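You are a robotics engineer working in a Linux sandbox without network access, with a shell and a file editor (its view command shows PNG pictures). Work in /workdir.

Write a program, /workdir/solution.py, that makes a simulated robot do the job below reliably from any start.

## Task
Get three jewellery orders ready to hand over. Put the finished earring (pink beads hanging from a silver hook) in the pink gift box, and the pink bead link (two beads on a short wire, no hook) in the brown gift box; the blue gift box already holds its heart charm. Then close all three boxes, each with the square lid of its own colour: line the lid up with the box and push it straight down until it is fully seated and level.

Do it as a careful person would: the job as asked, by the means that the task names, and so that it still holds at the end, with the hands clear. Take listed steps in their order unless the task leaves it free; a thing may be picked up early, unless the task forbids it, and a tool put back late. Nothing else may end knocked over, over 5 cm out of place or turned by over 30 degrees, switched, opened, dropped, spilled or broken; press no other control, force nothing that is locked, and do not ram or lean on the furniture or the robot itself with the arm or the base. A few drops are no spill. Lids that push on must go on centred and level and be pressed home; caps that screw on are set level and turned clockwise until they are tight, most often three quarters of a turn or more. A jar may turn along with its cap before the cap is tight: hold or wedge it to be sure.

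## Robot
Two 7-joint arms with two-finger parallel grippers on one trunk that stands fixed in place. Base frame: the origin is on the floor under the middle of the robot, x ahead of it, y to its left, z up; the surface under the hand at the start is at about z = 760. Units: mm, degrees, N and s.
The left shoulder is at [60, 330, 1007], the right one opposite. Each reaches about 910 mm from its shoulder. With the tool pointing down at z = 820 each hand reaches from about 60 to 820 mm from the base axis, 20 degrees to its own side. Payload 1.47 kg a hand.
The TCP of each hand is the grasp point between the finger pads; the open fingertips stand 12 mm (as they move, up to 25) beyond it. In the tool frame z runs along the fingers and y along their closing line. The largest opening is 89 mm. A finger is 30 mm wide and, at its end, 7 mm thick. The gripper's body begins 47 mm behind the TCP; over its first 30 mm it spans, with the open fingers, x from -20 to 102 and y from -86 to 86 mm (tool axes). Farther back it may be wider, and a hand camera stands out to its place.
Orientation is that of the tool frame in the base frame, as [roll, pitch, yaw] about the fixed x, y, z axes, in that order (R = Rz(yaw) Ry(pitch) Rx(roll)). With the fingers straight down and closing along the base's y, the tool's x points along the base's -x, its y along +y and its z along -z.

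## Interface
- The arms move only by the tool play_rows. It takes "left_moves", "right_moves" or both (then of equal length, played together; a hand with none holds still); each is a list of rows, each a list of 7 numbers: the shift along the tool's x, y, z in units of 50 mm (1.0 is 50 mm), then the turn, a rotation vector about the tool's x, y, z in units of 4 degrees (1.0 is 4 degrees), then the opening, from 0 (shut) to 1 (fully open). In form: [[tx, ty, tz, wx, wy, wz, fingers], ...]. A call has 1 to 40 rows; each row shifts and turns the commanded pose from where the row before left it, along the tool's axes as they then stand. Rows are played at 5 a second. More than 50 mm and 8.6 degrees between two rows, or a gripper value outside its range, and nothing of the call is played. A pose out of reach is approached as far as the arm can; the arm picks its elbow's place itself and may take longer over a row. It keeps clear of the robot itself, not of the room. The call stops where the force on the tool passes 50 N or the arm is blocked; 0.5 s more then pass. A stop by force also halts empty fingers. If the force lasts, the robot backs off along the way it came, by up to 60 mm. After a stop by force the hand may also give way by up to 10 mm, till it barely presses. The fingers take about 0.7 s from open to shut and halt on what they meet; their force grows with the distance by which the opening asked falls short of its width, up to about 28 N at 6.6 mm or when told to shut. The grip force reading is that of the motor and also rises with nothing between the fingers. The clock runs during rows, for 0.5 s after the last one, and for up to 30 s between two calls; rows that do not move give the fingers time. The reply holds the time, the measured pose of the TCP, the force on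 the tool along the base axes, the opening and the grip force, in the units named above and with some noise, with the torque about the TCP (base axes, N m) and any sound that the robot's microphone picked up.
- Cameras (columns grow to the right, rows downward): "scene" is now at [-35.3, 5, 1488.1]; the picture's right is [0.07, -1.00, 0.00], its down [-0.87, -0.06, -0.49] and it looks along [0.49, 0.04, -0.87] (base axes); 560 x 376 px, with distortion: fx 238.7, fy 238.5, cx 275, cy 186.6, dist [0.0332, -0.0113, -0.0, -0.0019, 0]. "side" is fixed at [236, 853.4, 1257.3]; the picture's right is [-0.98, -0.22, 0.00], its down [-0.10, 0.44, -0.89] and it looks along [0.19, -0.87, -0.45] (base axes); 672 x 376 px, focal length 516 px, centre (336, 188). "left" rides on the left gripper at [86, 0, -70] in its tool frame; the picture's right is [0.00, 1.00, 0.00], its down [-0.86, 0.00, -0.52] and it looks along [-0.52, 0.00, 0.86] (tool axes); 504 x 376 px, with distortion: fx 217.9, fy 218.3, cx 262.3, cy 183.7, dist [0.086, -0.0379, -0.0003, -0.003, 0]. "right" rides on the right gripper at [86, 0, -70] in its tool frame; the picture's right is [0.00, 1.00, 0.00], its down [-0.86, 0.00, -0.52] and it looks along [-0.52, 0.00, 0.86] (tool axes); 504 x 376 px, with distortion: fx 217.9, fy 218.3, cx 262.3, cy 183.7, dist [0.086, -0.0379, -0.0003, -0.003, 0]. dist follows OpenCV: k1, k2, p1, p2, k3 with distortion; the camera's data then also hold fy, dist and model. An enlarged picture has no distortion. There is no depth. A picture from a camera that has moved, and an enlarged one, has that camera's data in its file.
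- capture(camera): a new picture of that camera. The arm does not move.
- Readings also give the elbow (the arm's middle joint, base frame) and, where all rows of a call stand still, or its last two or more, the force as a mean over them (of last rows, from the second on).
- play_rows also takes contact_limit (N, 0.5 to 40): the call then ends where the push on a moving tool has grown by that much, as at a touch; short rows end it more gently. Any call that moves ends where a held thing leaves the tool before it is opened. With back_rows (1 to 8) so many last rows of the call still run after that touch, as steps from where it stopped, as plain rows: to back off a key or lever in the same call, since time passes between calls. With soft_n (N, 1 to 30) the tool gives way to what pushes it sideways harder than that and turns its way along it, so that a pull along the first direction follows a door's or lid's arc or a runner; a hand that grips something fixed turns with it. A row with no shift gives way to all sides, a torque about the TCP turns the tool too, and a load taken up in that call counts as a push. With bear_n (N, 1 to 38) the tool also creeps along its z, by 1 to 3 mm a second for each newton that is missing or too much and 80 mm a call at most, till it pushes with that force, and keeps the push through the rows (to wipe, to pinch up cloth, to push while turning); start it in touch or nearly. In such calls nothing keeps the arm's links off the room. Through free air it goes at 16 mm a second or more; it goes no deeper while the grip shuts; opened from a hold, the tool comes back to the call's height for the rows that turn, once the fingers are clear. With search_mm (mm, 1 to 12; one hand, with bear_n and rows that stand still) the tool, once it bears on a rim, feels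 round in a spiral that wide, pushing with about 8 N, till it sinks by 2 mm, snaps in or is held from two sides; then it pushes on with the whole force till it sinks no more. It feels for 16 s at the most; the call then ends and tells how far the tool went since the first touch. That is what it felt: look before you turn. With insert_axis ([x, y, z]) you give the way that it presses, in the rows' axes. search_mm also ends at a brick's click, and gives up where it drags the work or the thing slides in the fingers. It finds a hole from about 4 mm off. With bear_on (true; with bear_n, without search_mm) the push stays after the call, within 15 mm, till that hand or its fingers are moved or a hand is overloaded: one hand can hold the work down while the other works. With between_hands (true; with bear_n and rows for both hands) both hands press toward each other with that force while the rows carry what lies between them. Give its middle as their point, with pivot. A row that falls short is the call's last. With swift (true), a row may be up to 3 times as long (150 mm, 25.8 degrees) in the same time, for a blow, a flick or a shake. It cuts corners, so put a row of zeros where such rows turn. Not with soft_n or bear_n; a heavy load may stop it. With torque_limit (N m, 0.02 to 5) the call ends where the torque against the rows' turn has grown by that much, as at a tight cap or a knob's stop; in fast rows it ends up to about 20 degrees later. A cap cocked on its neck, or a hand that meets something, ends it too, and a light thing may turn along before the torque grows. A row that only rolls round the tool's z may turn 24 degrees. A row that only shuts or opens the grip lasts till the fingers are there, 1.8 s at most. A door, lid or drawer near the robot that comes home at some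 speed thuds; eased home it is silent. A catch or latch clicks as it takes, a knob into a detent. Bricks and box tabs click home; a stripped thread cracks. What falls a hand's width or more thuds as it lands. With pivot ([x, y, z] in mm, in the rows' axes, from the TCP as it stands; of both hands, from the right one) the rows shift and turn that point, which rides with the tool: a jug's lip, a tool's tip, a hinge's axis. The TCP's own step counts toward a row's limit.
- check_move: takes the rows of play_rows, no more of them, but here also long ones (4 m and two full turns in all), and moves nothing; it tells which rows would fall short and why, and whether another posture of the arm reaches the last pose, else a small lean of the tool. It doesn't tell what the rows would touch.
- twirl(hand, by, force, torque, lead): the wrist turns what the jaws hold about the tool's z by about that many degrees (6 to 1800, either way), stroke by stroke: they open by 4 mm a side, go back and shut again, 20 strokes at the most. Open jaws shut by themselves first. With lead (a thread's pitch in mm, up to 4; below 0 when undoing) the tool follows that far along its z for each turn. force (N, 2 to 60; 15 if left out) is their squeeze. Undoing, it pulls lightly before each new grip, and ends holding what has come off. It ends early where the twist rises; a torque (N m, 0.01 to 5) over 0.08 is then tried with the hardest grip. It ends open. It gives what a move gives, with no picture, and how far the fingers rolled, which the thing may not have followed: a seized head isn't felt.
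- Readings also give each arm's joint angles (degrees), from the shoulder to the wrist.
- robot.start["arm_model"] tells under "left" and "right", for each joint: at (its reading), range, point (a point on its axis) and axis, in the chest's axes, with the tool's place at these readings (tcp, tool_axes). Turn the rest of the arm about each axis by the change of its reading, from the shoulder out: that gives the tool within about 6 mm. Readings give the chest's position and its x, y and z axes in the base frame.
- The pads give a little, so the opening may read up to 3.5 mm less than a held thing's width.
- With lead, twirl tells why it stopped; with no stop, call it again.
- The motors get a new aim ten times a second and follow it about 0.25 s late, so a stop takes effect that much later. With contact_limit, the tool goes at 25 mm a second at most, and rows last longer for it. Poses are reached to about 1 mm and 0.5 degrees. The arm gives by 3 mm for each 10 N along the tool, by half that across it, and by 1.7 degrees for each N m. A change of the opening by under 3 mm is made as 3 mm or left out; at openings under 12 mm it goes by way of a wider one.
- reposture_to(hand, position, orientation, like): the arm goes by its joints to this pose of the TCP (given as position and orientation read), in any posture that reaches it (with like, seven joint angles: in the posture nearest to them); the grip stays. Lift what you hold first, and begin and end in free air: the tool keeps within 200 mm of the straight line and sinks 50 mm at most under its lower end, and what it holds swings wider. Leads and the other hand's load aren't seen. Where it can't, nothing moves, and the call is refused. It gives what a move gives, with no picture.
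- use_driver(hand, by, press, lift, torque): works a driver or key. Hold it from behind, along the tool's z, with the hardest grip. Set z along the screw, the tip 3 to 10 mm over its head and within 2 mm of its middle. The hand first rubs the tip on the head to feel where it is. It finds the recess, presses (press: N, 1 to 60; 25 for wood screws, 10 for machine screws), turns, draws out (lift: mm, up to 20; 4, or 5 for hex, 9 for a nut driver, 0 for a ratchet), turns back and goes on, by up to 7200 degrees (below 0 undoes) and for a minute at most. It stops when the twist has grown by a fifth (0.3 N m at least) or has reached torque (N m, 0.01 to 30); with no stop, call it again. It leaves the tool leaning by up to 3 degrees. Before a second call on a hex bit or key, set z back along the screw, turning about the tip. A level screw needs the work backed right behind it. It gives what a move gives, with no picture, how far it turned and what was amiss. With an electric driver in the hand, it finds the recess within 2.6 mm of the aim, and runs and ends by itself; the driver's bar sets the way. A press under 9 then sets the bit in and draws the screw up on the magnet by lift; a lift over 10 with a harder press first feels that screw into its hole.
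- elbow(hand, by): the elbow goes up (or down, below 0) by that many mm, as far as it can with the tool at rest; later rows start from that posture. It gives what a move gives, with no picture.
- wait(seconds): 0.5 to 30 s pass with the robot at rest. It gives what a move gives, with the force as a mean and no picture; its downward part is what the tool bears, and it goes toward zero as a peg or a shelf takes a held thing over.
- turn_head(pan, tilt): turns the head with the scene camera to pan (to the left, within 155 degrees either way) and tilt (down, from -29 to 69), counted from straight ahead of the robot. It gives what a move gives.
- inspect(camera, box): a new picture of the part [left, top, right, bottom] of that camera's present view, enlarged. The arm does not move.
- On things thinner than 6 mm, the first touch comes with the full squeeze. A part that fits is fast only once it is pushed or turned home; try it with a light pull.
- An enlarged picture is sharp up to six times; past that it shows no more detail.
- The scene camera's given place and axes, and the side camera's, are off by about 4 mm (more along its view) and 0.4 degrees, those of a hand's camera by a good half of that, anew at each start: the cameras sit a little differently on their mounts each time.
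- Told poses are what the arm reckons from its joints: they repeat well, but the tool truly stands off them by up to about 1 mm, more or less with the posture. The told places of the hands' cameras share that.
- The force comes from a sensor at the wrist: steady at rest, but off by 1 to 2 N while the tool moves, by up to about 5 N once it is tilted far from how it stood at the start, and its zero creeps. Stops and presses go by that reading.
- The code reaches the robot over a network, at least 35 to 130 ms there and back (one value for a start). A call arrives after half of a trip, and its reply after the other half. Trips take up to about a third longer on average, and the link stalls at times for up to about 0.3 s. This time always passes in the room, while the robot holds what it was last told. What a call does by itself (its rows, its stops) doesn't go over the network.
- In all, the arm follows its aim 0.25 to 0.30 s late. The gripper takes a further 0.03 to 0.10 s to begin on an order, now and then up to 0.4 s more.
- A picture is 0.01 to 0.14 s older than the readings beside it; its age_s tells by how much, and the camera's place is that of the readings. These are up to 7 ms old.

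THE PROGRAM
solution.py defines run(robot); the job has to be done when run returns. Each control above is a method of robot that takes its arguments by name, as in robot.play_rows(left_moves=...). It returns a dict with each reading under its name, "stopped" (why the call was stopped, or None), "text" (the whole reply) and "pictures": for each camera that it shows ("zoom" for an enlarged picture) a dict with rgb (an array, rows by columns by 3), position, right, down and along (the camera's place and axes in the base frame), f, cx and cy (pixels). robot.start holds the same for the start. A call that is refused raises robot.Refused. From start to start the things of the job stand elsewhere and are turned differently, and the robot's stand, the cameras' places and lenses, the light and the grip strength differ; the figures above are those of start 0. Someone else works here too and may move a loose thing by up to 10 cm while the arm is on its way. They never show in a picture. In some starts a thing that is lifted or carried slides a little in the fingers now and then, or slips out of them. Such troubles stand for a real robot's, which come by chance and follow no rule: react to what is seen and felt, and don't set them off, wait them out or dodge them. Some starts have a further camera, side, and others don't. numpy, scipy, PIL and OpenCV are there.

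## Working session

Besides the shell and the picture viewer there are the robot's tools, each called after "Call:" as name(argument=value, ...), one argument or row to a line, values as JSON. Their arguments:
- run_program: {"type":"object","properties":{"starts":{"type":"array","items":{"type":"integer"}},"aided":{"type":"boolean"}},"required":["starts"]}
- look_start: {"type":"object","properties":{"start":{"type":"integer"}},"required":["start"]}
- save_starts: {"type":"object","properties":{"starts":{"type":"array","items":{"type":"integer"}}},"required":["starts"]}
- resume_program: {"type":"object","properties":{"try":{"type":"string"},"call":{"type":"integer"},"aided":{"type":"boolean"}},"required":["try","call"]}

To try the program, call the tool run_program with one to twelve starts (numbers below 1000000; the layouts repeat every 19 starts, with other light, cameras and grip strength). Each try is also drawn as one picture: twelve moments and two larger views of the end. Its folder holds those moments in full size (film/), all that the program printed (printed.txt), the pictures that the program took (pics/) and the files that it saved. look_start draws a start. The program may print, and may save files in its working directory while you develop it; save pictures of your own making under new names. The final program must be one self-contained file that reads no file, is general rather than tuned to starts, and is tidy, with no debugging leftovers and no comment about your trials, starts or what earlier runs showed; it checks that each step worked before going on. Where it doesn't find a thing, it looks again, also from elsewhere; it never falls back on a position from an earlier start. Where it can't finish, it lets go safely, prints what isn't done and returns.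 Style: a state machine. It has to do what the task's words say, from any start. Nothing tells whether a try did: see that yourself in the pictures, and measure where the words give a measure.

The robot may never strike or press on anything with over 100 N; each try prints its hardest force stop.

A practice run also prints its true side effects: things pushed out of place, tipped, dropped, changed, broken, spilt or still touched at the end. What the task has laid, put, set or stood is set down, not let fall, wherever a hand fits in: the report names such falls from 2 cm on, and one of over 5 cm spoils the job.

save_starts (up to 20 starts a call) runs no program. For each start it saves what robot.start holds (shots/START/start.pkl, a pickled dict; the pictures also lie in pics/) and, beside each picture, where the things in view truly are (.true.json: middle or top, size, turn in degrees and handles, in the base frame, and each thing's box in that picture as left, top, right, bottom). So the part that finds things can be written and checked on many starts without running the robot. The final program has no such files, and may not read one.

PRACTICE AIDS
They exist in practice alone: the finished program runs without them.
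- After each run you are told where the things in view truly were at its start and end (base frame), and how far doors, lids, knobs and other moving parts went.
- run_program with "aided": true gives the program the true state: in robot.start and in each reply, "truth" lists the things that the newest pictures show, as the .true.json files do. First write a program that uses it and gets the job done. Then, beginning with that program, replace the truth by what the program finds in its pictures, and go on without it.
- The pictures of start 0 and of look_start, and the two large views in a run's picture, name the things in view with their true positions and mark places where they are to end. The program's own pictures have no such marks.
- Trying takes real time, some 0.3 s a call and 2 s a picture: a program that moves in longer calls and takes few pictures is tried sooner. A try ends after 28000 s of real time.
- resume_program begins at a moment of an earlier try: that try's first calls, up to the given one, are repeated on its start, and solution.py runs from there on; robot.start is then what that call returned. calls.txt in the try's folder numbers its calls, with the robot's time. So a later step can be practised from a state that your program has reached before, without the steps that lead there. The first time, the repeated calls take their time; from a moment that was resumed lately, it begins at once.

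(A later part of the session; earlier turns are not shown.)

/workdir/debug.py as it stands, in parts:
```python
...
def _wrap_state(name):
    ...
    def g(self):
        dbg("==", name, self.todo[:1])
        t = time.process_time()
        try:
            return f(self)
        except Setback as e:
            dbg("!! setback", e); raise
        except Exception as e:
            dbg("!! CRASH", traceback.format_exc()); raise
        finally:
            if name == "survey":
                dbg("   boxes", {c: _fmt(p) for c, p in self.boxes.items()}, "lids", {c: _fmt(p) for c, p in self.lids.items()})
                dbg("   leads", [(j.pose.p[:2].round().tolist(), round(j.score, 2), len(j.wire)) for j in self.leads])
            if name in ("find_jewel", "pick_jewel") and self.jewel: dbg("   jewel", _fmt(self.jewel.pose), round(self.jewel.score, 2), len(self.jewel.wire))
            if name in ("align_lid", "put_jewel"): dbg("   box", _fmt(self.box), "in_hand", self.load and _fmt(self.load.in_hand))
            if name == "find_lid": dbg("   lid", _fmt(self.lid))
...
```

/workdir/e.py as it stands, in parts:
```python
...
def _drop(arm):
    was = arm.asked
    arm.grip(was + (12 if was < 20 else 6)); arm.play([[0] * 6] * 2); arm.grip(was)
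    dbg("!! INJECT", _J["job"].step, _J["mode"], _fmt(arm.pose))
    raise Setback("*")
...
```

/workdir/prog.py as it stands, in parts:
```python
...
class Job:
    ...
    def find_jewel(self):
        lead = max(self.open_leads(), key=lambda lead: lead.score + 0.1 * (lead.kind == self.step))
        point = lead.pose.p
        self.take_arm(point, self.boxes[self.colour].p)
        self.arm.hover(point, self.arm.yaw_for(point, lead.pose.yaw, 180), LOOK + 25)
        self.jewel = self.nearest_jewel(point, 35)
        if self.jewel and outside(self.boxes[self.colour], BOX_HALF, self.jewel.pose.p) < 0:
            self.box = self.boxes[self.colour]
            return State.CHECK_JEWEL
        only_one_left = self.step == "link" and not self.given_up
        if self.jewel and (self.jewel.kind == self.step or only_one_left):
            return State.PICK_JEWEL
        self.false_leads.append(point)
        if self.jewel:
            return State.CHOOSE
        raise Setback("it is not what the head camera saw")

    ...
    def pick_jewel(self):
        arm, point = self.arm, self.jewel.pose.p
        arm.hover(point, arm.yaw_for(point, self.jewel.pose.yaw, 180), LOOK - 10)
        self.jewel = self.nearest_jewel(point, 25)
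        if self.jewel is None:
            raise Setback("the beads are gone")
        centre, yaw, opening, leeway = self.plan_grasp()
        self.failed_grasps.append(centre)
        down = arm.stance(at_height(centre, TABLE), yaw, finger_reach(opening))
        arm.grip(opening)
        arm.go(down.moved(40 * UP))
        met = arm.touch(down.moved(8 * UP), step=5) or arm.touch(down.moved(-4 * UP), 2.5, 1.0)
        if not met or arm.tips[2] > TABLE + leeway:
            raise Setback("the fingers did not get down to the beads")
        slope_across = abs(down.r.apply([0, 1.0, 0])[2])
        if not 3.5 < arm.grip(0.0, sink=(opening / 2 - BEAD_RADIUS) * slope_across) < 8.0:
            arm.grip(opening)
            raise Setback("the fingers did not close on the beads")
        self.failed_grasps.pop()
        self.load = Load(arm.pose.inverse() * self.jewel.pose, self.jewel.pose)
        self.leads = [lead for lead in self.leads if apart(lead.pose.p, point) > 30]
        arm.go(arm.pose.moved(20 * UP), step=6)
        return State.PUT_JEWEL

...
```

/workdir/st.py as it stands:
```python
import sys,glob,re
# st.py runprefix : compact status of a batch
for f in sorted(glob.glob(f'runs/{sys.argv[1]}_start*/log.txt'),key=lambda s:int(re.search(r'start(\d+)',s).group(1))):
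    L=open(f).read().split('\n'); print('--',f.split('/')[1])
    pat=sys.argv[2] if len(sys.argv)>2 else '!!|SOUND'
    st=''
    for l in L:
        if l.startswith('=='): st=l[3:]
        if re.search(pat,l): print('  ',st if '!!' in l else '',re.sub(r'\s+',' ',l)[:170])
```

Call:
run_program(
  starts=[0,1,3,4,9,11,13,16],
)

```text
start 0: the program ran to its end; ended at 379 s after 298 calls; force stops 0; side effects: none; picture: runs/025_start0/film.png
truly, at the start (base frame, mm): gift box middle [344.0, -22.0, 773.0], turned -69.0 degrees; gift box middle [488.0, -68.0, 773.0], turned 152.0 degrees; gift box lid middle [429.0, -323.0, 766.0], turned 111.0 degrees; gift box lid middle [345.0, -160.0, 766.0], turned 160.0 degrees; gift box lid middle [360.0, 162.0, 766.0], turned 70.0 degrees; gift box middle [480.0, 160.0, 773.0], turned -90.0 degrees; heart charm middle [489.0, 160.0, 762.0], turned -90.0 degrees; bead drop middle [529.0, -296.0, 763.0], turned to -60.6 degrees (shut -125.0, open 125.0); sorting dish middle [650.0, -150.0, 772.0], turned -90.0 degrees; round-nose pliers handle middle [582.0, -5.0, 766.0], turned to -0.0 degrees (shut 0.0, open 15.0); round-nose pliers middle [607.0, -2.0, 766.0], turned -90.0 degrees; steel bangle middle [700.0, -235.0, 762.0], turned -90.0 degrees; brass bangle middle [670.0, -320.0, 762.0], turned -90.0 degrees; sponge middle [630.0, -430.0, 776.0]; sorting dish middle [630.0, 430.0, 772.0], turned -90.0 degrees
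truly, at the end (base frame, mm): gift box middle [344.0, -22.0, 773.0], turned -69.0 degrees; gift box middle [488.0, -68.0, 773.0], turned 151.0 degrees; gift box lid middle [488.0, -68.0, 781.0], turned 151.0 degrees; gift box lid middle [345.0, -160.0, 766.0], turned 160.0 degrees; gift box lid middle [478.0, 159.0, 781.0], turned -1.0 degrees; gift box middle [479.0, 159.0, 773.0], turned -90.0 degrees; kitchen scale tare button middle [574.0, 665.0, 779.0], slid to -0.0 (shut 0.0, open 2.0); sponge middle [630.0, -430.0, 776.0]; sorting dish middle [630.0, 430.0, 772.0], turned -90.0 degrees; water jug middle [680.0, -575.0, 832.0], turned -70.0 degrees
truly, parts that move: bead drop turns from -125 (shut) to 125 (open) degrees: -60.6 at the start, -60.6 to 125.1 on the way, 124.4 at the end; round-nose pliers handle turns from 0 (shut) to 15 (open) degrees: -0 at the start, -0 to -0 on the way, -0 at the end; kitchen scale tare button slides from 0 (shut) to 2 (open) mm: -0 at the start, -0 to -0 on the way, -0 at the end; cleaner time key slides from 0 (shut) to 2 (open) mm: -0 at the start, -0 to -0 on the way, -0 at the end; flat-nose pliers handle turns from 0 (shut) to 24 (open) degrees: -0 at the start, -0 to -0 on the way, -0 at the end; pin end turns from 0 (shut) to 85 (open) degrees: -0 at the start, -0 to -0 on the way, -0 at the end; pin end turns from 0 (shut) to 85 (open) degrees: -0 at the start, -0 to -0 on the way, -0 at the end; bottom left findings cabinet drawer slides from 0 (shut) to 117 (open) mm: 0 at the start, 0 to 0 on the way, 0 at the end
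Not done: the link is not in its box.
Not done: the brown box is not closed.

start 1: the program ran to its end; ended at 517 s after 405 calls; force stops 1, the hardest at 50 N; side effects: none; picture: runs/025_start1/film.png
truly, at the start (base frame, mm): bead link middle [592.0, 236.0, 763.0], turned 108.0 degrees; gift box middle [379.0, 83.0, 773.0], turned -172.0 degrees; gift box middle [491.0, -14.0, 773.0], turned -89.0 degrees; gift box lid middle [498.0, -112.0, 766.0], turned 118.0 degrees; gift box lid middle [364.0, -8.0, 766.0], turned 87.0 degrees; gift box lid middle [420.0, 494.0, 766.0], turned 90.0 degrees; gift box middle [480.0, 160.0, 773.0], turned -90.0 degrees; sorting dish middle [630.0, 430.0, 772.0], turned -90.0 degrees; heart charm middle [489.0, 160.0, 762.0], turned -90.0 degrees; round-nose pliers handle middle [582.0, -5.0, 766.0], turned to -0.0 degrees (shut 0.0, open 15.0); sorting dish middle [650.0, -150.0, 772.0], turned -90.0 degrees; round-nose pliers middle [607.0, -1.0, 766.0], turned -90.0 degrees; sorting dish middle [710.0, 520.0, 772.0], turned -90.0 degrees; bead tub lid middle [851.0, 242.0, 764.0], turned -90.0 degrees; flat-nose pliers handle middle [784.0, 75.0, 764.0], turned to -0.0 degrees (shut 0.0, open 24.0); steel bangle middle [700.0, -235.0, 762.0], turned -90.0 degrees
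truly, at the end (base frame, mm): bead link middle [379.0, 82.0, 765.0], turned -168.0 degrees; gift box middle [379.0, 83.0, 773.0], turned -172.0 degrees; gift box middle [489.0, 73.0, 773.0], turned -89.0 degrees; gift box lid middle [488.0, 74.0, 781.0], turned 91.0 degrees; gift box lid middle [379.0, 82.0, 781.0], turned 98.0 degrees; gift box lid middle [471.0, 161.0, 781.0], turned 92.0 degrees; gift box middle [471.0, 162.0, 773.0], turned -88.0 degrees; sponge middle [630.0, -430.0, 776.0]; sorting dish middle [630.0, 430.0, 772.0], turned -90.0 degrees; water jug middle [680.0, -575.0, 832.0], turned -70.0 degrees
truly, parts that move: round-nose pliers handle turns from 0 (shut) to 15 (open) degrees: -0 at the start, -0 to -0 on the way, -0 at the end; flat-nose pliers handle turns from 0 (shut) to 24 (open) degrees: -0 at the start, -0 to -0 on the way, -0 at the end; kitchen scale tare button slides from 0 (shut) to 2 (open) mm: -0 at the start, -0 to -0 on the way, -0 at the end; bead drop turns from -125 (shut) to 125 (open) degrees: -60.6 at the start, -78.8 to -4.1 on the way, -18.7 at the end; cleaner lid turns from 0 (shut) to 100 (open) degrees: -0 at the start, -0 to -0 on the way, -0 at the end; hook eye turns from 0 (shut) to 70 (open) degrees: -0 at the start, -0 to -0 on the way, -0 at the end
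Both pieces are packed and all three boxes are closed.

start 3: the program ran to its end; ended at 417 s after 298 calls; force stops 0; side effects: none; picture: runs/025_start3/film.png
truly, at the start (base frame, mm): gift box middle [449.0, -136.0, 773.0], turned 149.0 degrees; gift box middle [475.0, 103.0, 773.0], turned -79.0 degrees; gift box lid middle [583.0, -110.0, 766.0], turned 144.0 degrees; gift box lid middle [448.0, -347.0, 766.0], turned -82.0 degrees; gift box lid middle [601.0, 492.0, 766.0], turned -147.0 degrees; gift box middle [580.0, 160.0, 773.0], turned -90.0 degrees; heart charm middle [589.0, 160.0, 762.0], turned -90.0 degrees
truly, at the end (base frame, mm): gift box middle [449.0, -135.0, 773.0], turned 149.0 degrees; gift box middle [475.0, 103.0, 773.0], turned -79.0 degrees; gift box lid middle [583.0, -110.0, 766.0], turned 144.0 degrees; gift box lid middle [449.0, -135.0, 781.0], turned 59.0 degrees; gift box lid middle [580.0, 159.0, 781.0], turned -180.0 degrees; gift box middle [581.0, 160.0, 773.0], turned -90.0 degrees
truly, parts that move: bead drop turns from -125 (shut) to 125 (open) degrees: -60.6 at the start, -63.5 to 51 on the way, 51 at the end; round-nose pliers handle turns from 0 (shut) to 15 (open) degrees: -0 at the start, -0 to -0 on the way, -0 at the end; cleaner time key slides from 0 (shut) to 2 (open) mm: -0 at the start, -0 to -0 on the way, -0 at the end; top drawer unit drawer slides from 0 (shut) to 455 (open) mm: 0 at the start, 0 to 0 on the way, 0 at the end; flat-nose pliers handle turns from 0 (shut) to 24 (open) degrees: -0 at the start, -0 to -0 on the way, -0 at the end; cleaner lid turns from 0 (shut) to 100 (open) degrees: -0 at the start, -0 to -0 on the way, -0 at the end; cleaner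 start key slides from 0 (shut) to 2 (open) mm: -0 at the start, -0 to -0 on the way, -0 at the end; kitchen scale tare button slides from 0 (shut) to 2 (open) mm: -0 at the start, -0 to -0 on the way, -0 at the end
Not done: the earring is not in its box.
Not done: the pink box is not closed.

start 4: the program ran to its end; ended at 375 s after 301 calls; force stops 0; side effects: none; picture: runs/025_start4/film.png
truly, at the start (base frame, mm): bead link middle [523.0, 31.0, 763.0], turned -62.0 degrees; gift box middle [469.0, -85.0, 773.0], turned 144.0 degrees; gift box middle [564.0, -234.0, 773.0], turned -78.0 degrees; gift box lid middle [565.0, -336.0, 766.0], turned -6.0 degrees; gift box lid middle [572.0, -111.0, 766.0], turned -82.0 degrees; gift box lid middle [601.0, 485.0, 766.0], turned 33.0 degrees; gift box middle [530.0, 110.0, 773.0], turned -90.0 degrees; heart charm middle [539.0, 110.0, 762.0], turned -90.0 degrees; round-nose pliers handle middle [632.0, -55.0, 766.0], turned to -0.0 degrees (shut 0.0, open 15.0); round-nose pliers middle [657.0, -52.0, 766.0], turned -90.0 degrees; sorting dish middle [700.0, -200.0, 772.0], turned -90.0 degrees; sorting dish middle [680.0, 380.0, 772.0], turned -90.0 degrees; flat-nose pliers handle middle [834.0, 25.0, 764.0], turned to -0.0 degrees (shut 0.0, open 24.0)
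truly, at the end (base frame, mm): bead link middle [469.0, -83.0, 765.0], turned 53.0 degrees; gift box middle [470.0, -84.0, 773.0], turned 144.0 degrees; gift box middle [568.0, -235.0, 773.0], turned -78.0 degrees; gift box lid middle [569.0, -234.0, 781.0], turned 12.0 degrees; gift box lid middle [470.0, -84.0, 781.0], turned 54.0 degrees; gift box lid middle [530.0, 110.0, 781.0], turned -90.0 degrees; gift box middle [530.0, 110.0, 773.0], turned -90.0 degrees
truly, parts that move: round-nose pliers handle turns from 0 (shut) to 15 (open) degrees: -0 at the start, -0 to -0 on the way, -0 at the end; flat-nose pliers handle turns from 0 (shut) to 24 (open) degrees: -0 at the start, -0 to -0 on the way, -0 at the end; kitchen scale tare button slides from 0 (shut) to 2 (open) mm: -0 at the start, -0 to -0 on the way, -0 at the end; bead drop turns from -125 (shut) to 125 (open) degrees: -60.6 at the start, -60.6 to -1.6 on the way, -20.6 at the end; top drawer unit drawer slides from 0 (shut) to 455 (open) mm: 0 at the start, 0 to 0 on the way, 0 at the end; cleaner time key slides from 0 (shut) to 2 (open) mm: -0 at the start, -0 to -0 on the way, -0 at the end; cleaner start key slides from 0 (shut) to 2 (open) mm: -0 at the start, -0 to -0 on the way, -0 at the end
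Both pieces are packed and all three boxes are closed.

start 9: the program ran to its end; ended at 412 s after 306 calls; force stops 0; side effects: none; picture: runs/025_start9/film.png
truly, at the start (base frame, mm): gift box middle [483.0, -109.0, 773.0], turned 165.0 degrees; gift box middle [475.0, 80.0, 773.0], turned -61.0 degrees; gift box lid middle [634.0, -26.0, 766.0], turned -11.0 degrees; gift box lid middle [472.0, -212.0, 766.0], turned -105.0 degrees; gift box lid middle [613.0, 420.0, 766.0], turned 3.0 degrees; gift box middle [580.0, 110.0, 773.0], turned -90.0 degrees; heart charm middle [589.0, 110.0, 762.0], turned -90.0 degrees; round-nose pliers handle middle [682.0, -55.0, 766.0], turned to -0.0 degrees (shut 0.0, open 15.0)
truly, at the end (base frame, mm): gift box middle [484.0, -108.0, 773.0], turned 165.0 degrees; gift box middle [475.0, 79.0, 773.0], turned -61.0 degrees; gift box lid middle [475.0, 80.0, 781.0], turned -61.0 degrees; gift box lid middle [484.0, -108.0, 781.0], turned -105.0 degrees; gift box lid middle [579.0, 110.0, 781.0], turned 0.0 degrees; gift box middle [579.0, 109.0, 773.0], turned -90.0 degrees
truly, parts that move: round-nose pliers handle turns from 0 (shut) to 15 (open) degrees: -0 at the start, -0 to -0 on the way, -0 at the end; flat-nose pliers handle turns from 0 (shut) to 24 (open) degrees: -0 at the start, -0 to -0 on the way, -0 at the end; cleaner time key slides from 0 (shut) to 2 (open) mm: -0 at the start, -0 to -0 on the way, -0 at the end; top drawer unit drawer slides from 0 (shut) to 455 (open) mm: 0 at the start, 0 to 0 on the way, 0 at the end; bead drop turns from -125 (shut) to 125 (open) degrees: -60.6 at the start, -65.2 to 39.5 on the way, -18.7 at the end; cleaner lid turns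 from 0 (shut) to 100 (open) degrees: -0 at the start, -0 to -0 on the way, -0 at the end; kitchen scale tare button slides from 0 (shut) to 2 (open) mm: -0 at the start, -0 to -0 on the way, -0 at the end
Both pieces are packed and all three boxes are closed.

start 11: the program ran to its end; ended at 414 s after 291 calls; force stops 0; side effects: none; picture: runs/025_start11/film.png
truly, at the start (base frame, mm): gift box middle [356.0, -111.0, 773.0], turned 22.0 degrees; gift box middle [473.0, -60.0, 773.0], turned -84.0 degrees; gift box lid middle [480.0, -372.0, 766.0], turned -113.0 degrees; gift box lid middle [347.0, -237.0, 766.0], turned 131.0 degrees; gift box lid middle [575.0, 484.0, 766.0], turned -17.0 degrees; gift box middle [480.0, 110.0, 773.0], turned -90.0 degrees; kitchen scale tare button middle [574.0, 615.0, 779.0], slid to -0.0 (shut 0.0, open 2.0); kitchen scale middle [660.0, 670.0, 769.0], turned -90.0 degrees; sorting dish middle [710.0, 470.0, 772.0], turned -90.0 degrees; sorting dish middle [630.0, 380.0, 772.0], turned -90.0 degrees; teardrop pendant mould middle [800.0, 580.0, 764.0], turned -90.0 degrees; sorting dish middle [650.0, -200.0, 772.0], turned -90.0 degrees; round-nose pliers handle middle [582.0, -55.0, 766.0], turned to -0.0 degrees (shut 0.0, open 15.0); round-nose pliers middle [607.0, -52.0, 766.0], turned -90.0 degrees
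truly, at the end (base frame, mm): gift box middle [356.0, -111.0, 773.0], turned 22.0 degrees; gift box middle [521.0, -2.0, 773.0], turned -82.0 degrees; gift box lid middle [521.0, -2.0, 781.0], turned 8.0 degrees; gift box lid middle [347.0, -237.0, 766.0], turned 131.0 degrees; gift box lid middle [480.0, 110.0, 781.0], turned -90.0 degrees; gift box middle [480.0, 110.0, 773.0], turned -90.0 degrees; kitchen scale tare button middle [574.0, 615.0, 779.0], slid to -0.0 (shut 0.0, open 2.0); sponge middle [630.0, -480.0, 776.0]
truly, parts that move: kitchen scale tare button slides from 0 (shut) to 2 (open) mm: -0 at the start, -0 to -0 on the way, -0 at the end; round-nose pliers handle turns from 0 (shut) to 15 (open) degrees: -0 at the start, -0 to -0 on the way, -0 at the end; flat-nose pliers handle turns from 0 (shut) to 24 (open) degrees: -0 at the start, -0 to -0 on the way, -0 at the end; bead drop turns from -125 (shut) to 125 (open) degrees: -60.6 at the start, -67.6 to -7.5 on the way, -22.5 at the end; hook eye turns from 0 (shut) to 70 (open) degrees: -0 at the start, -0 to -0 on the way, -0 at the end; resin lamp key slides from 0 (shut) to 2 (open) mm: -0 at the start, -0 to -0 on the way, -0 at the end; bottom left findings cabinet drawer slides from 0 (shut) to 117 (open) mm: 0 at the start, 0 to 0 on the way, 0 at the end; cleaner time key slides from 0 (shut) to 2 (open) mm: -0 at the start, -0 to -0 on the way, -0 at the end
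Not done: the link is not in its box.
Not done: the brown box is not closed.

start 13: the program ran to its end; ended at 436 s after 322 calls; force stops 0; side effects: none; picture: runs/025_start13/film.png
truly, at the start (base frame, mm): gift box middle [389.0, 26.0, 773.0], turned -91.0 degrees; gift box middle [493.0, -4.0, 773.0], turned 80.0 degrees; gift box lid middle [535.0, -248.0, 766.0], turned -6.0 degrees; gift box lid middle [384.0, -107.0, 766.0], turned 162.0 degrees; gift box lid middle [373.0, 312.0, 766.0], turned -153.0 degrees; gift box middle [480.0, 110.0, 773.0], turned -90.0 degrees; sorting dish middle [650.0, -200.0, 772.0], turned -90.0 degrees; heart charm middle [489.0, 110.0, 762.0], turned -90.0 degrees; round-nose pliers handle middle [582.0, -55.0, 766.0], turned to -0.0 degrees (shut 0.0, open 15.0); round-nose pliers middle [607.0, -52.0, 766.0], turned -90.0 degrees; steel bangle middle [700.0, -285.0, 762.0], turned -90.0 degrees; brass bangle middle [670.0, -370.0, 762.0], turned -90.0 degrees; sponge middle [630.0, -480.0, 776.0]
truly, at the end (base frame, mm): gift box middle [389.0, 26.0, 773.0], turned -91.0 degrees; gift box middle [493.0, -4.0, 773.0], turned 80.0 degrees; gift box lid middle [493.0, -4.0, 781.0], turned 80.0 degrees; gift box lid middle [389.0, 26.0, 781.0], turned -91.0 degrees; gift box lid middle [481.0, 109.0, 781.0], turned -90.0 degrees; gift box middle [481.0, 110.0, 773.0], turned -90.0 degrees; kitchen scale tare button middle [574.0, 615.0, 779.0], slid to -0.0 (shut 0.0, open 2.0); sponge middle [630.0, -480.0, 776.0]
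truly, parts that move: round-nose pliers handle turns from 0 (shut) to 15 (open) degrees: -0 at the start, -0 to -0 on the way, -0 at the end; kitchen scale tare button slides from 0 (shut) to 2 (open) mm: -0 at the start, -0 to -0 on the way, -0 at the end; cleaner time key slides from 0 (shut) to 2 (open) mm: -0 at the start, -0 to -0 on the way, -0 at the end; cleaner start key slides from 0 (shut) to 2 (open) mm: -0 at the start, -0 to -0 on the way, -0 at the end; bead drop turns from -125 (shut) to 125 (open) degrees: -60.6 at the start, -68.5 to 76.6 on the way, -32.2 at the end; flat-nose pliers handle turns from 0 (shut) to 24 (open) degrees: -0 at the start, -0 to -0 on the way, -0 at the end
Both pieces are packed and all three boxes are closed.

start 16: the program ran to its end; ended at 464 s after 347 calls; force stops 0; side effects: none; picture: runs/025_start16/film.png
truly, at the start (base frame, mm): gift box middle [269.0, 164.0, 773.0], turned 174.0 degrees; gift box middle [253.0, 57.0, 773.0], turned 113.0 degrees; gift box lid middle [329.0, -269.0, 766.0], turned -12.0 degrees; gift box lid middle [343.0, -167.0, 766.0], turned 175.0 degrees; gift box lid middle [422.0, 306.0, 766.0], turned -180.0 degrees; gift box middle [380.0, 160.0, 773.0], turned -90.0 degrees; heart charm middle [389.0, 160.0, 762.0], turned -90.0 degrees; round-nose pliers handle middle [482.0, -5.0, 766.0], turned to -0.0 degrees (shut 0.0, open 15.0); round-nose pliers middle [507.0, -2.0, 766.0], turned -90.0 degrees; sorting dish middle [550.0, -150.0, 772.0], turned -90.0 degrees; sorting dish middle [530.0, 430.0, 772.0], turned -90.0 degrees; steel bangle middle [600.0, -235.0, 762.0], turned -90.0 degrees; flat-nose pliers handle middle [684.0, 75.0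, 764.0], turned to -0.0 degrees (shut 0.0, open 24.0); brass bangle middle [570.0, -320.0, 762.0], turned -90.0 degrees; flat-nose pliers middle [689.0, 36.0, 765.0], turned -90.0 degrees; bead tub lid middle [751.0, 242.0, 764.0], turned -90.0 degrees
truly, at the end (base frame, mm): gift box middle [269.0, 165.0, 773.0], turned 174.0 degrees; gift box middle [251.0, 57.0, 773.0], turned 114.0 degrees; gift box lid middle [251.0, 58.0, 781.0], turned 114.0 degrees; gift box lid middle [268.0, 165.0, 781.0], turned 175.0 degrees; gift box lid middle [380.0, 160.0, 781.0], turned 90.0 degrees; gift box middle [381.0, 159.0, 773.0], turned -90.0 degrees; water jug middle [580.0, -575.0, 832.0], turned -70.0 degrees; kitchen scale tare button middle [474.0, 665.0, 779.0], slid to -0.0 (shut 0.0, open 2.0); sponge middle [530.0, -430.0, 776.0]; sorting dish middle [530.0, 430.0, 772.0], turned -90.0 degrees; sorting dish middle [610.0, 520.0, 772.0], turned -90.0 degrees; brass bangle middle [570.0, -320.0, 762.0], turned -90.0 degrees; kitchen scale middle [560.0, 720.0, 769.0], turned -90.0 degrees
truly, parts that move: round-nose pliers handle turns from 0 (shut) to 15 (open) degrees: -0 at the start, -0 to -0 on the way, -0 at the end; flat-nose pliers handle turns from 0 (shut) to 24 (open) degrees: -0 at the start, -0 to -0 on the way, -0 at the end; kitchen scale tare button slides from 0 (shut) to 2 (open) mm: -0 at the start, -0 to -0 on the way, -0 at the end; bead drop turns from -125 (shut) to 125 (open) degrees: -60.6 at the start, -60.6 to -10.3 on the way, -29 at the end; phone side button slides from 0 (shut) to 1 (open) mm: -0 at the start, -0 to -0 on the way, -0 at the end; cleaner start key slides from 0 (shut) to 2 (open) mm: -0 at the start, -0 to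 -0 on the way, -0 at the end; cleaner lid turns from 0 (shut) to 100 (open) degrees: -0 at the start, -0 to -0 on the way, -0 at the end; hook eye turns from 0 (shut) to 70 (open) degrees: -0 at the start, -0 to -0 on the way, -0 at the end
Both pieces are packed and all three boxes are closed.
```

```bash
cd /workdir; python3 st.py 025 '!! (setback [^*]|INJ|CRASH)|limit at' | sed -e 's/!! setback//; s/!! INJECT//; s/ | .*//' | tr -d "[]'" | cut -c1-100 | awk '/^--/{printf "\n%s:",$2; next} {$1=$1; printf " | %s",$0}' | sed 's/it is not what the head camera saw/NOTSAW/g; s/align_lid \([a-z]*\) [a-z]* /\1 /g; s/put_jewel \([a-z]*\) [a-z]* /\1 /g; s/the fingers did not//g'; echo; grep -n "sight_box\|boxes" runs/025_start1/log.txt | grep -v pic | cut -c1-175 | sed -n 1,9p;  grep -n "sight_box\|boxes" runs/025_start11/log.txt | grep -v pic | cut -c1-175 | sed -n 1,5p
```

```text
025_start0: | earring mid (533.10 -239.50 842.70 | link mid (476.20 192.10 821.10 | find_jewel link NOTSAW | find_jewel link NOTSAW | find_jewel link NOTSAW | find_jewel link NOTSAW | find_jewel link NOTSAW | pink hover (531.30 -86.40 818.70 | blue mid (482.40 132.30 820.40
025_start1: | 40.0 play r n=4 pos=748.1, -170.3, 786.1 rpy=0.5, 0.0, -40.8 F=0.5, -0.3, -0.9 T=0.06, 0.07, 0. | pick_jewel earring the right arm was stopped: stopped in row 1 (right hand): the force on the to | earring hover (490.10 -53.70 840.80 | link mid (460.40 169.60 820.40 | pick_jewel link  get down to the beads | pick_jewel link  get down to the beads | pick_jewel link  get down to the beads | pink hover (487.30 35.70 819.90 | brown mid (363.10 44.30 820.20 | blue hover (471.80 200.50 819.50
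025_start3: | earring hover (488.00 49.60 841.60 | find_jewel earring NOTSAW | find_jewel earring NOTSAW | find_jewel earring NOTSAW | find_jewel earring NOTSAW | find_jewel earring NOTSAW | link hover (474.60 -118.10 820.80 | brown hover (487.80 -173.70 819.80 | blue hover (587.70 184.80 821.40
025_start4: | earring mid (515.30 -301.10 842.20 | link hover (494.10 -51.90 819.90 | pink hover (579.10 -275.40 820.40 | brown mid (561.00 -110.80 820.40 | blue hover (571.90 110.50 821.60
025_start9: | earring mid (603.10 -348.90 842.10 | link mid (548.60 -71.20 820.60 | pink hover (492.40 51.20 820.00 | brown mid (516.50 -118.00 820.40 | blue mid (618.10 138.80 820.10
025_start11: | earring mid (546.60 -118.10 842.50 | link mid (529.10 -14.00 821.10 | find_jewel link NOTSAW | find_jewel link NOTSAW | find_jewel link NOTSAW | find_jewel link NOTSAW | find_jewel link NOTSAW | pink right arm fell short of its aim | blue hover (526.20 102.80 819.70
025_start13: | earring mid (543.80 -47.60 842.50 | pick_jewel earring  close on the beads | link mid (527.40 -44.70 821.90 | pink mid (535.90 -156.30 820.20 | brown mid (428.40 7.80 819.90 | blue hover (481.10 151.10 820.30
025_start16: | earring mid (594.90 -84.30 842.40 | link mid (374.50 123.80 820.10 | pick_jewel link  get down to the beads | pick_jewel link  get down to the beads | pink mid (318.80 -188.90 819.90 | brown mid (309.80 96.70 819.60 | blue hover (419.40 160.40 820.60
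4:   boxes {'brown': '(377.81 84.43 786.00 | 0.00 0.00 7.99)', 'pink': '(489.87 -12.87 786.00 | 0.00 0.00 1.21)', 'blue': '(478.93 161.15 786.00 | 0.00 0.00 -0.07)'} lids {'pi
47:   boxes {'brown': '(377.82 84.41 786.00 | 0.00 0.00 7.98)', 'pink': '(489.87 -12.81 786.00 | 0.00 0.00 1.35)', 'blue': '(478.94 161.14 786.00 | 0.00 0.00 -0.04)'} lids {'p
85:   boxes {'brown': '(377.82 84.41 786.00 | 0.00 0.00 7.98)', 'pink': '(489.87 -12.84 786.00 | 0.00 0.00 1.30)', 'blue': '(478.94 161.15 786.00 | 0.00 0.00 -0.04)'} lids {'p
108:    sight_box 50 None
111:    sight_box 150 None
114:    sight_box 150 None
117:    sight_box 150 (488.80 72.72 785.93 | 0.00 0.00 0.64)
120:    sight_box 50 (489.46 72.11 785.74 | 0.00 0.00 0.62)
123:    sight_box 50 (488.33 72.79 785.60 | 0.00 0.00 0.74)
4:   boxes {'pink': '(479.52 -66.79 786.00 | 0.00 0.00 6.16)', 'blue': '(487.15 104.13 786.00 | 0.00 0.00 -0.71)', 'brown': '(360.82 -118.16 786.00 | 0.00 0.00 21.66)'} lids {
43:   boxes {'pink': '(479.60 -66.84 786.00 | 0.00 0.00 6.33)', 'blue': '(487.11 104.12 786.00 | 0.00 0.00 -0.64)', 'brown': '(360.79 -118.19 786.00 | 0.00 0.00 21.60)'} lids 
66:    sight_box 50 (520.44 -2.04 786.67 | 0.00 0.00 8.30)
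69:    sight_box 50 (520.68 -2.26 786.37 | 0.00 0.00 8.31)
121:   boxes {'pink': '(528.16 -8.60 786.00 | 0.00 0.00 8.62)', 'blue': '(487.10 104.19 786.00 | 0.00 0.00 -0.57)', 'brown': '(360.81 -118.19 786.00 | 0.00 0.00 21.62)'} lids 
```

```bash
cd /workdir && ls && cat build.sh && wc -l vision.py control.py
```

```text
__pycache__
base.py
build.sh
cj.py
control.py
control_old1.py
control_old2.py
control_old3.py
data.py
debug.py
e.py
ev.py
exp1.py
exp2.py
exp3.py
exp4.py
exp5.py
exp6.py
exp7.py
exp_head.py
inj.py
jewel_truth.pkl
jewel_views.pkl
layouts.pkl
lg.py
lp.py
mont.py
pics
pics.py
prog.py
runs
shots
solution.py
st.py
start0
t10.py
t11.py
t12.py
t13.py
t14.py
t15.py
t16.py
t17.py
t18.py
t19.py
t2.py
t20.py
t21.py
t22.py
t23.py
t24.py
t25.py
t26.py
t27.py
t28.py
t29.py
t3.py
t30.py
t31.py
t32.py
t4.py
t5.py
t6.py
t7.py
t8.py
t9.py
t_survey.py
tools_truth.py
view
vision.py
vision_old2.py
vision_old3.py
#!/bin/bash
# ./build.sh dev | final
cd /workdir
if [ "$1" = final ]; then cat vision.py control.py > solution.py; else cat vision.py control.py debug.py $2 > solution.py; fi
cat vision.py control.py > prog.py
python3 -m py_compile solution.py && wc -l solution.py
  547 vision.py
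  739 control.py
 1286 total
```

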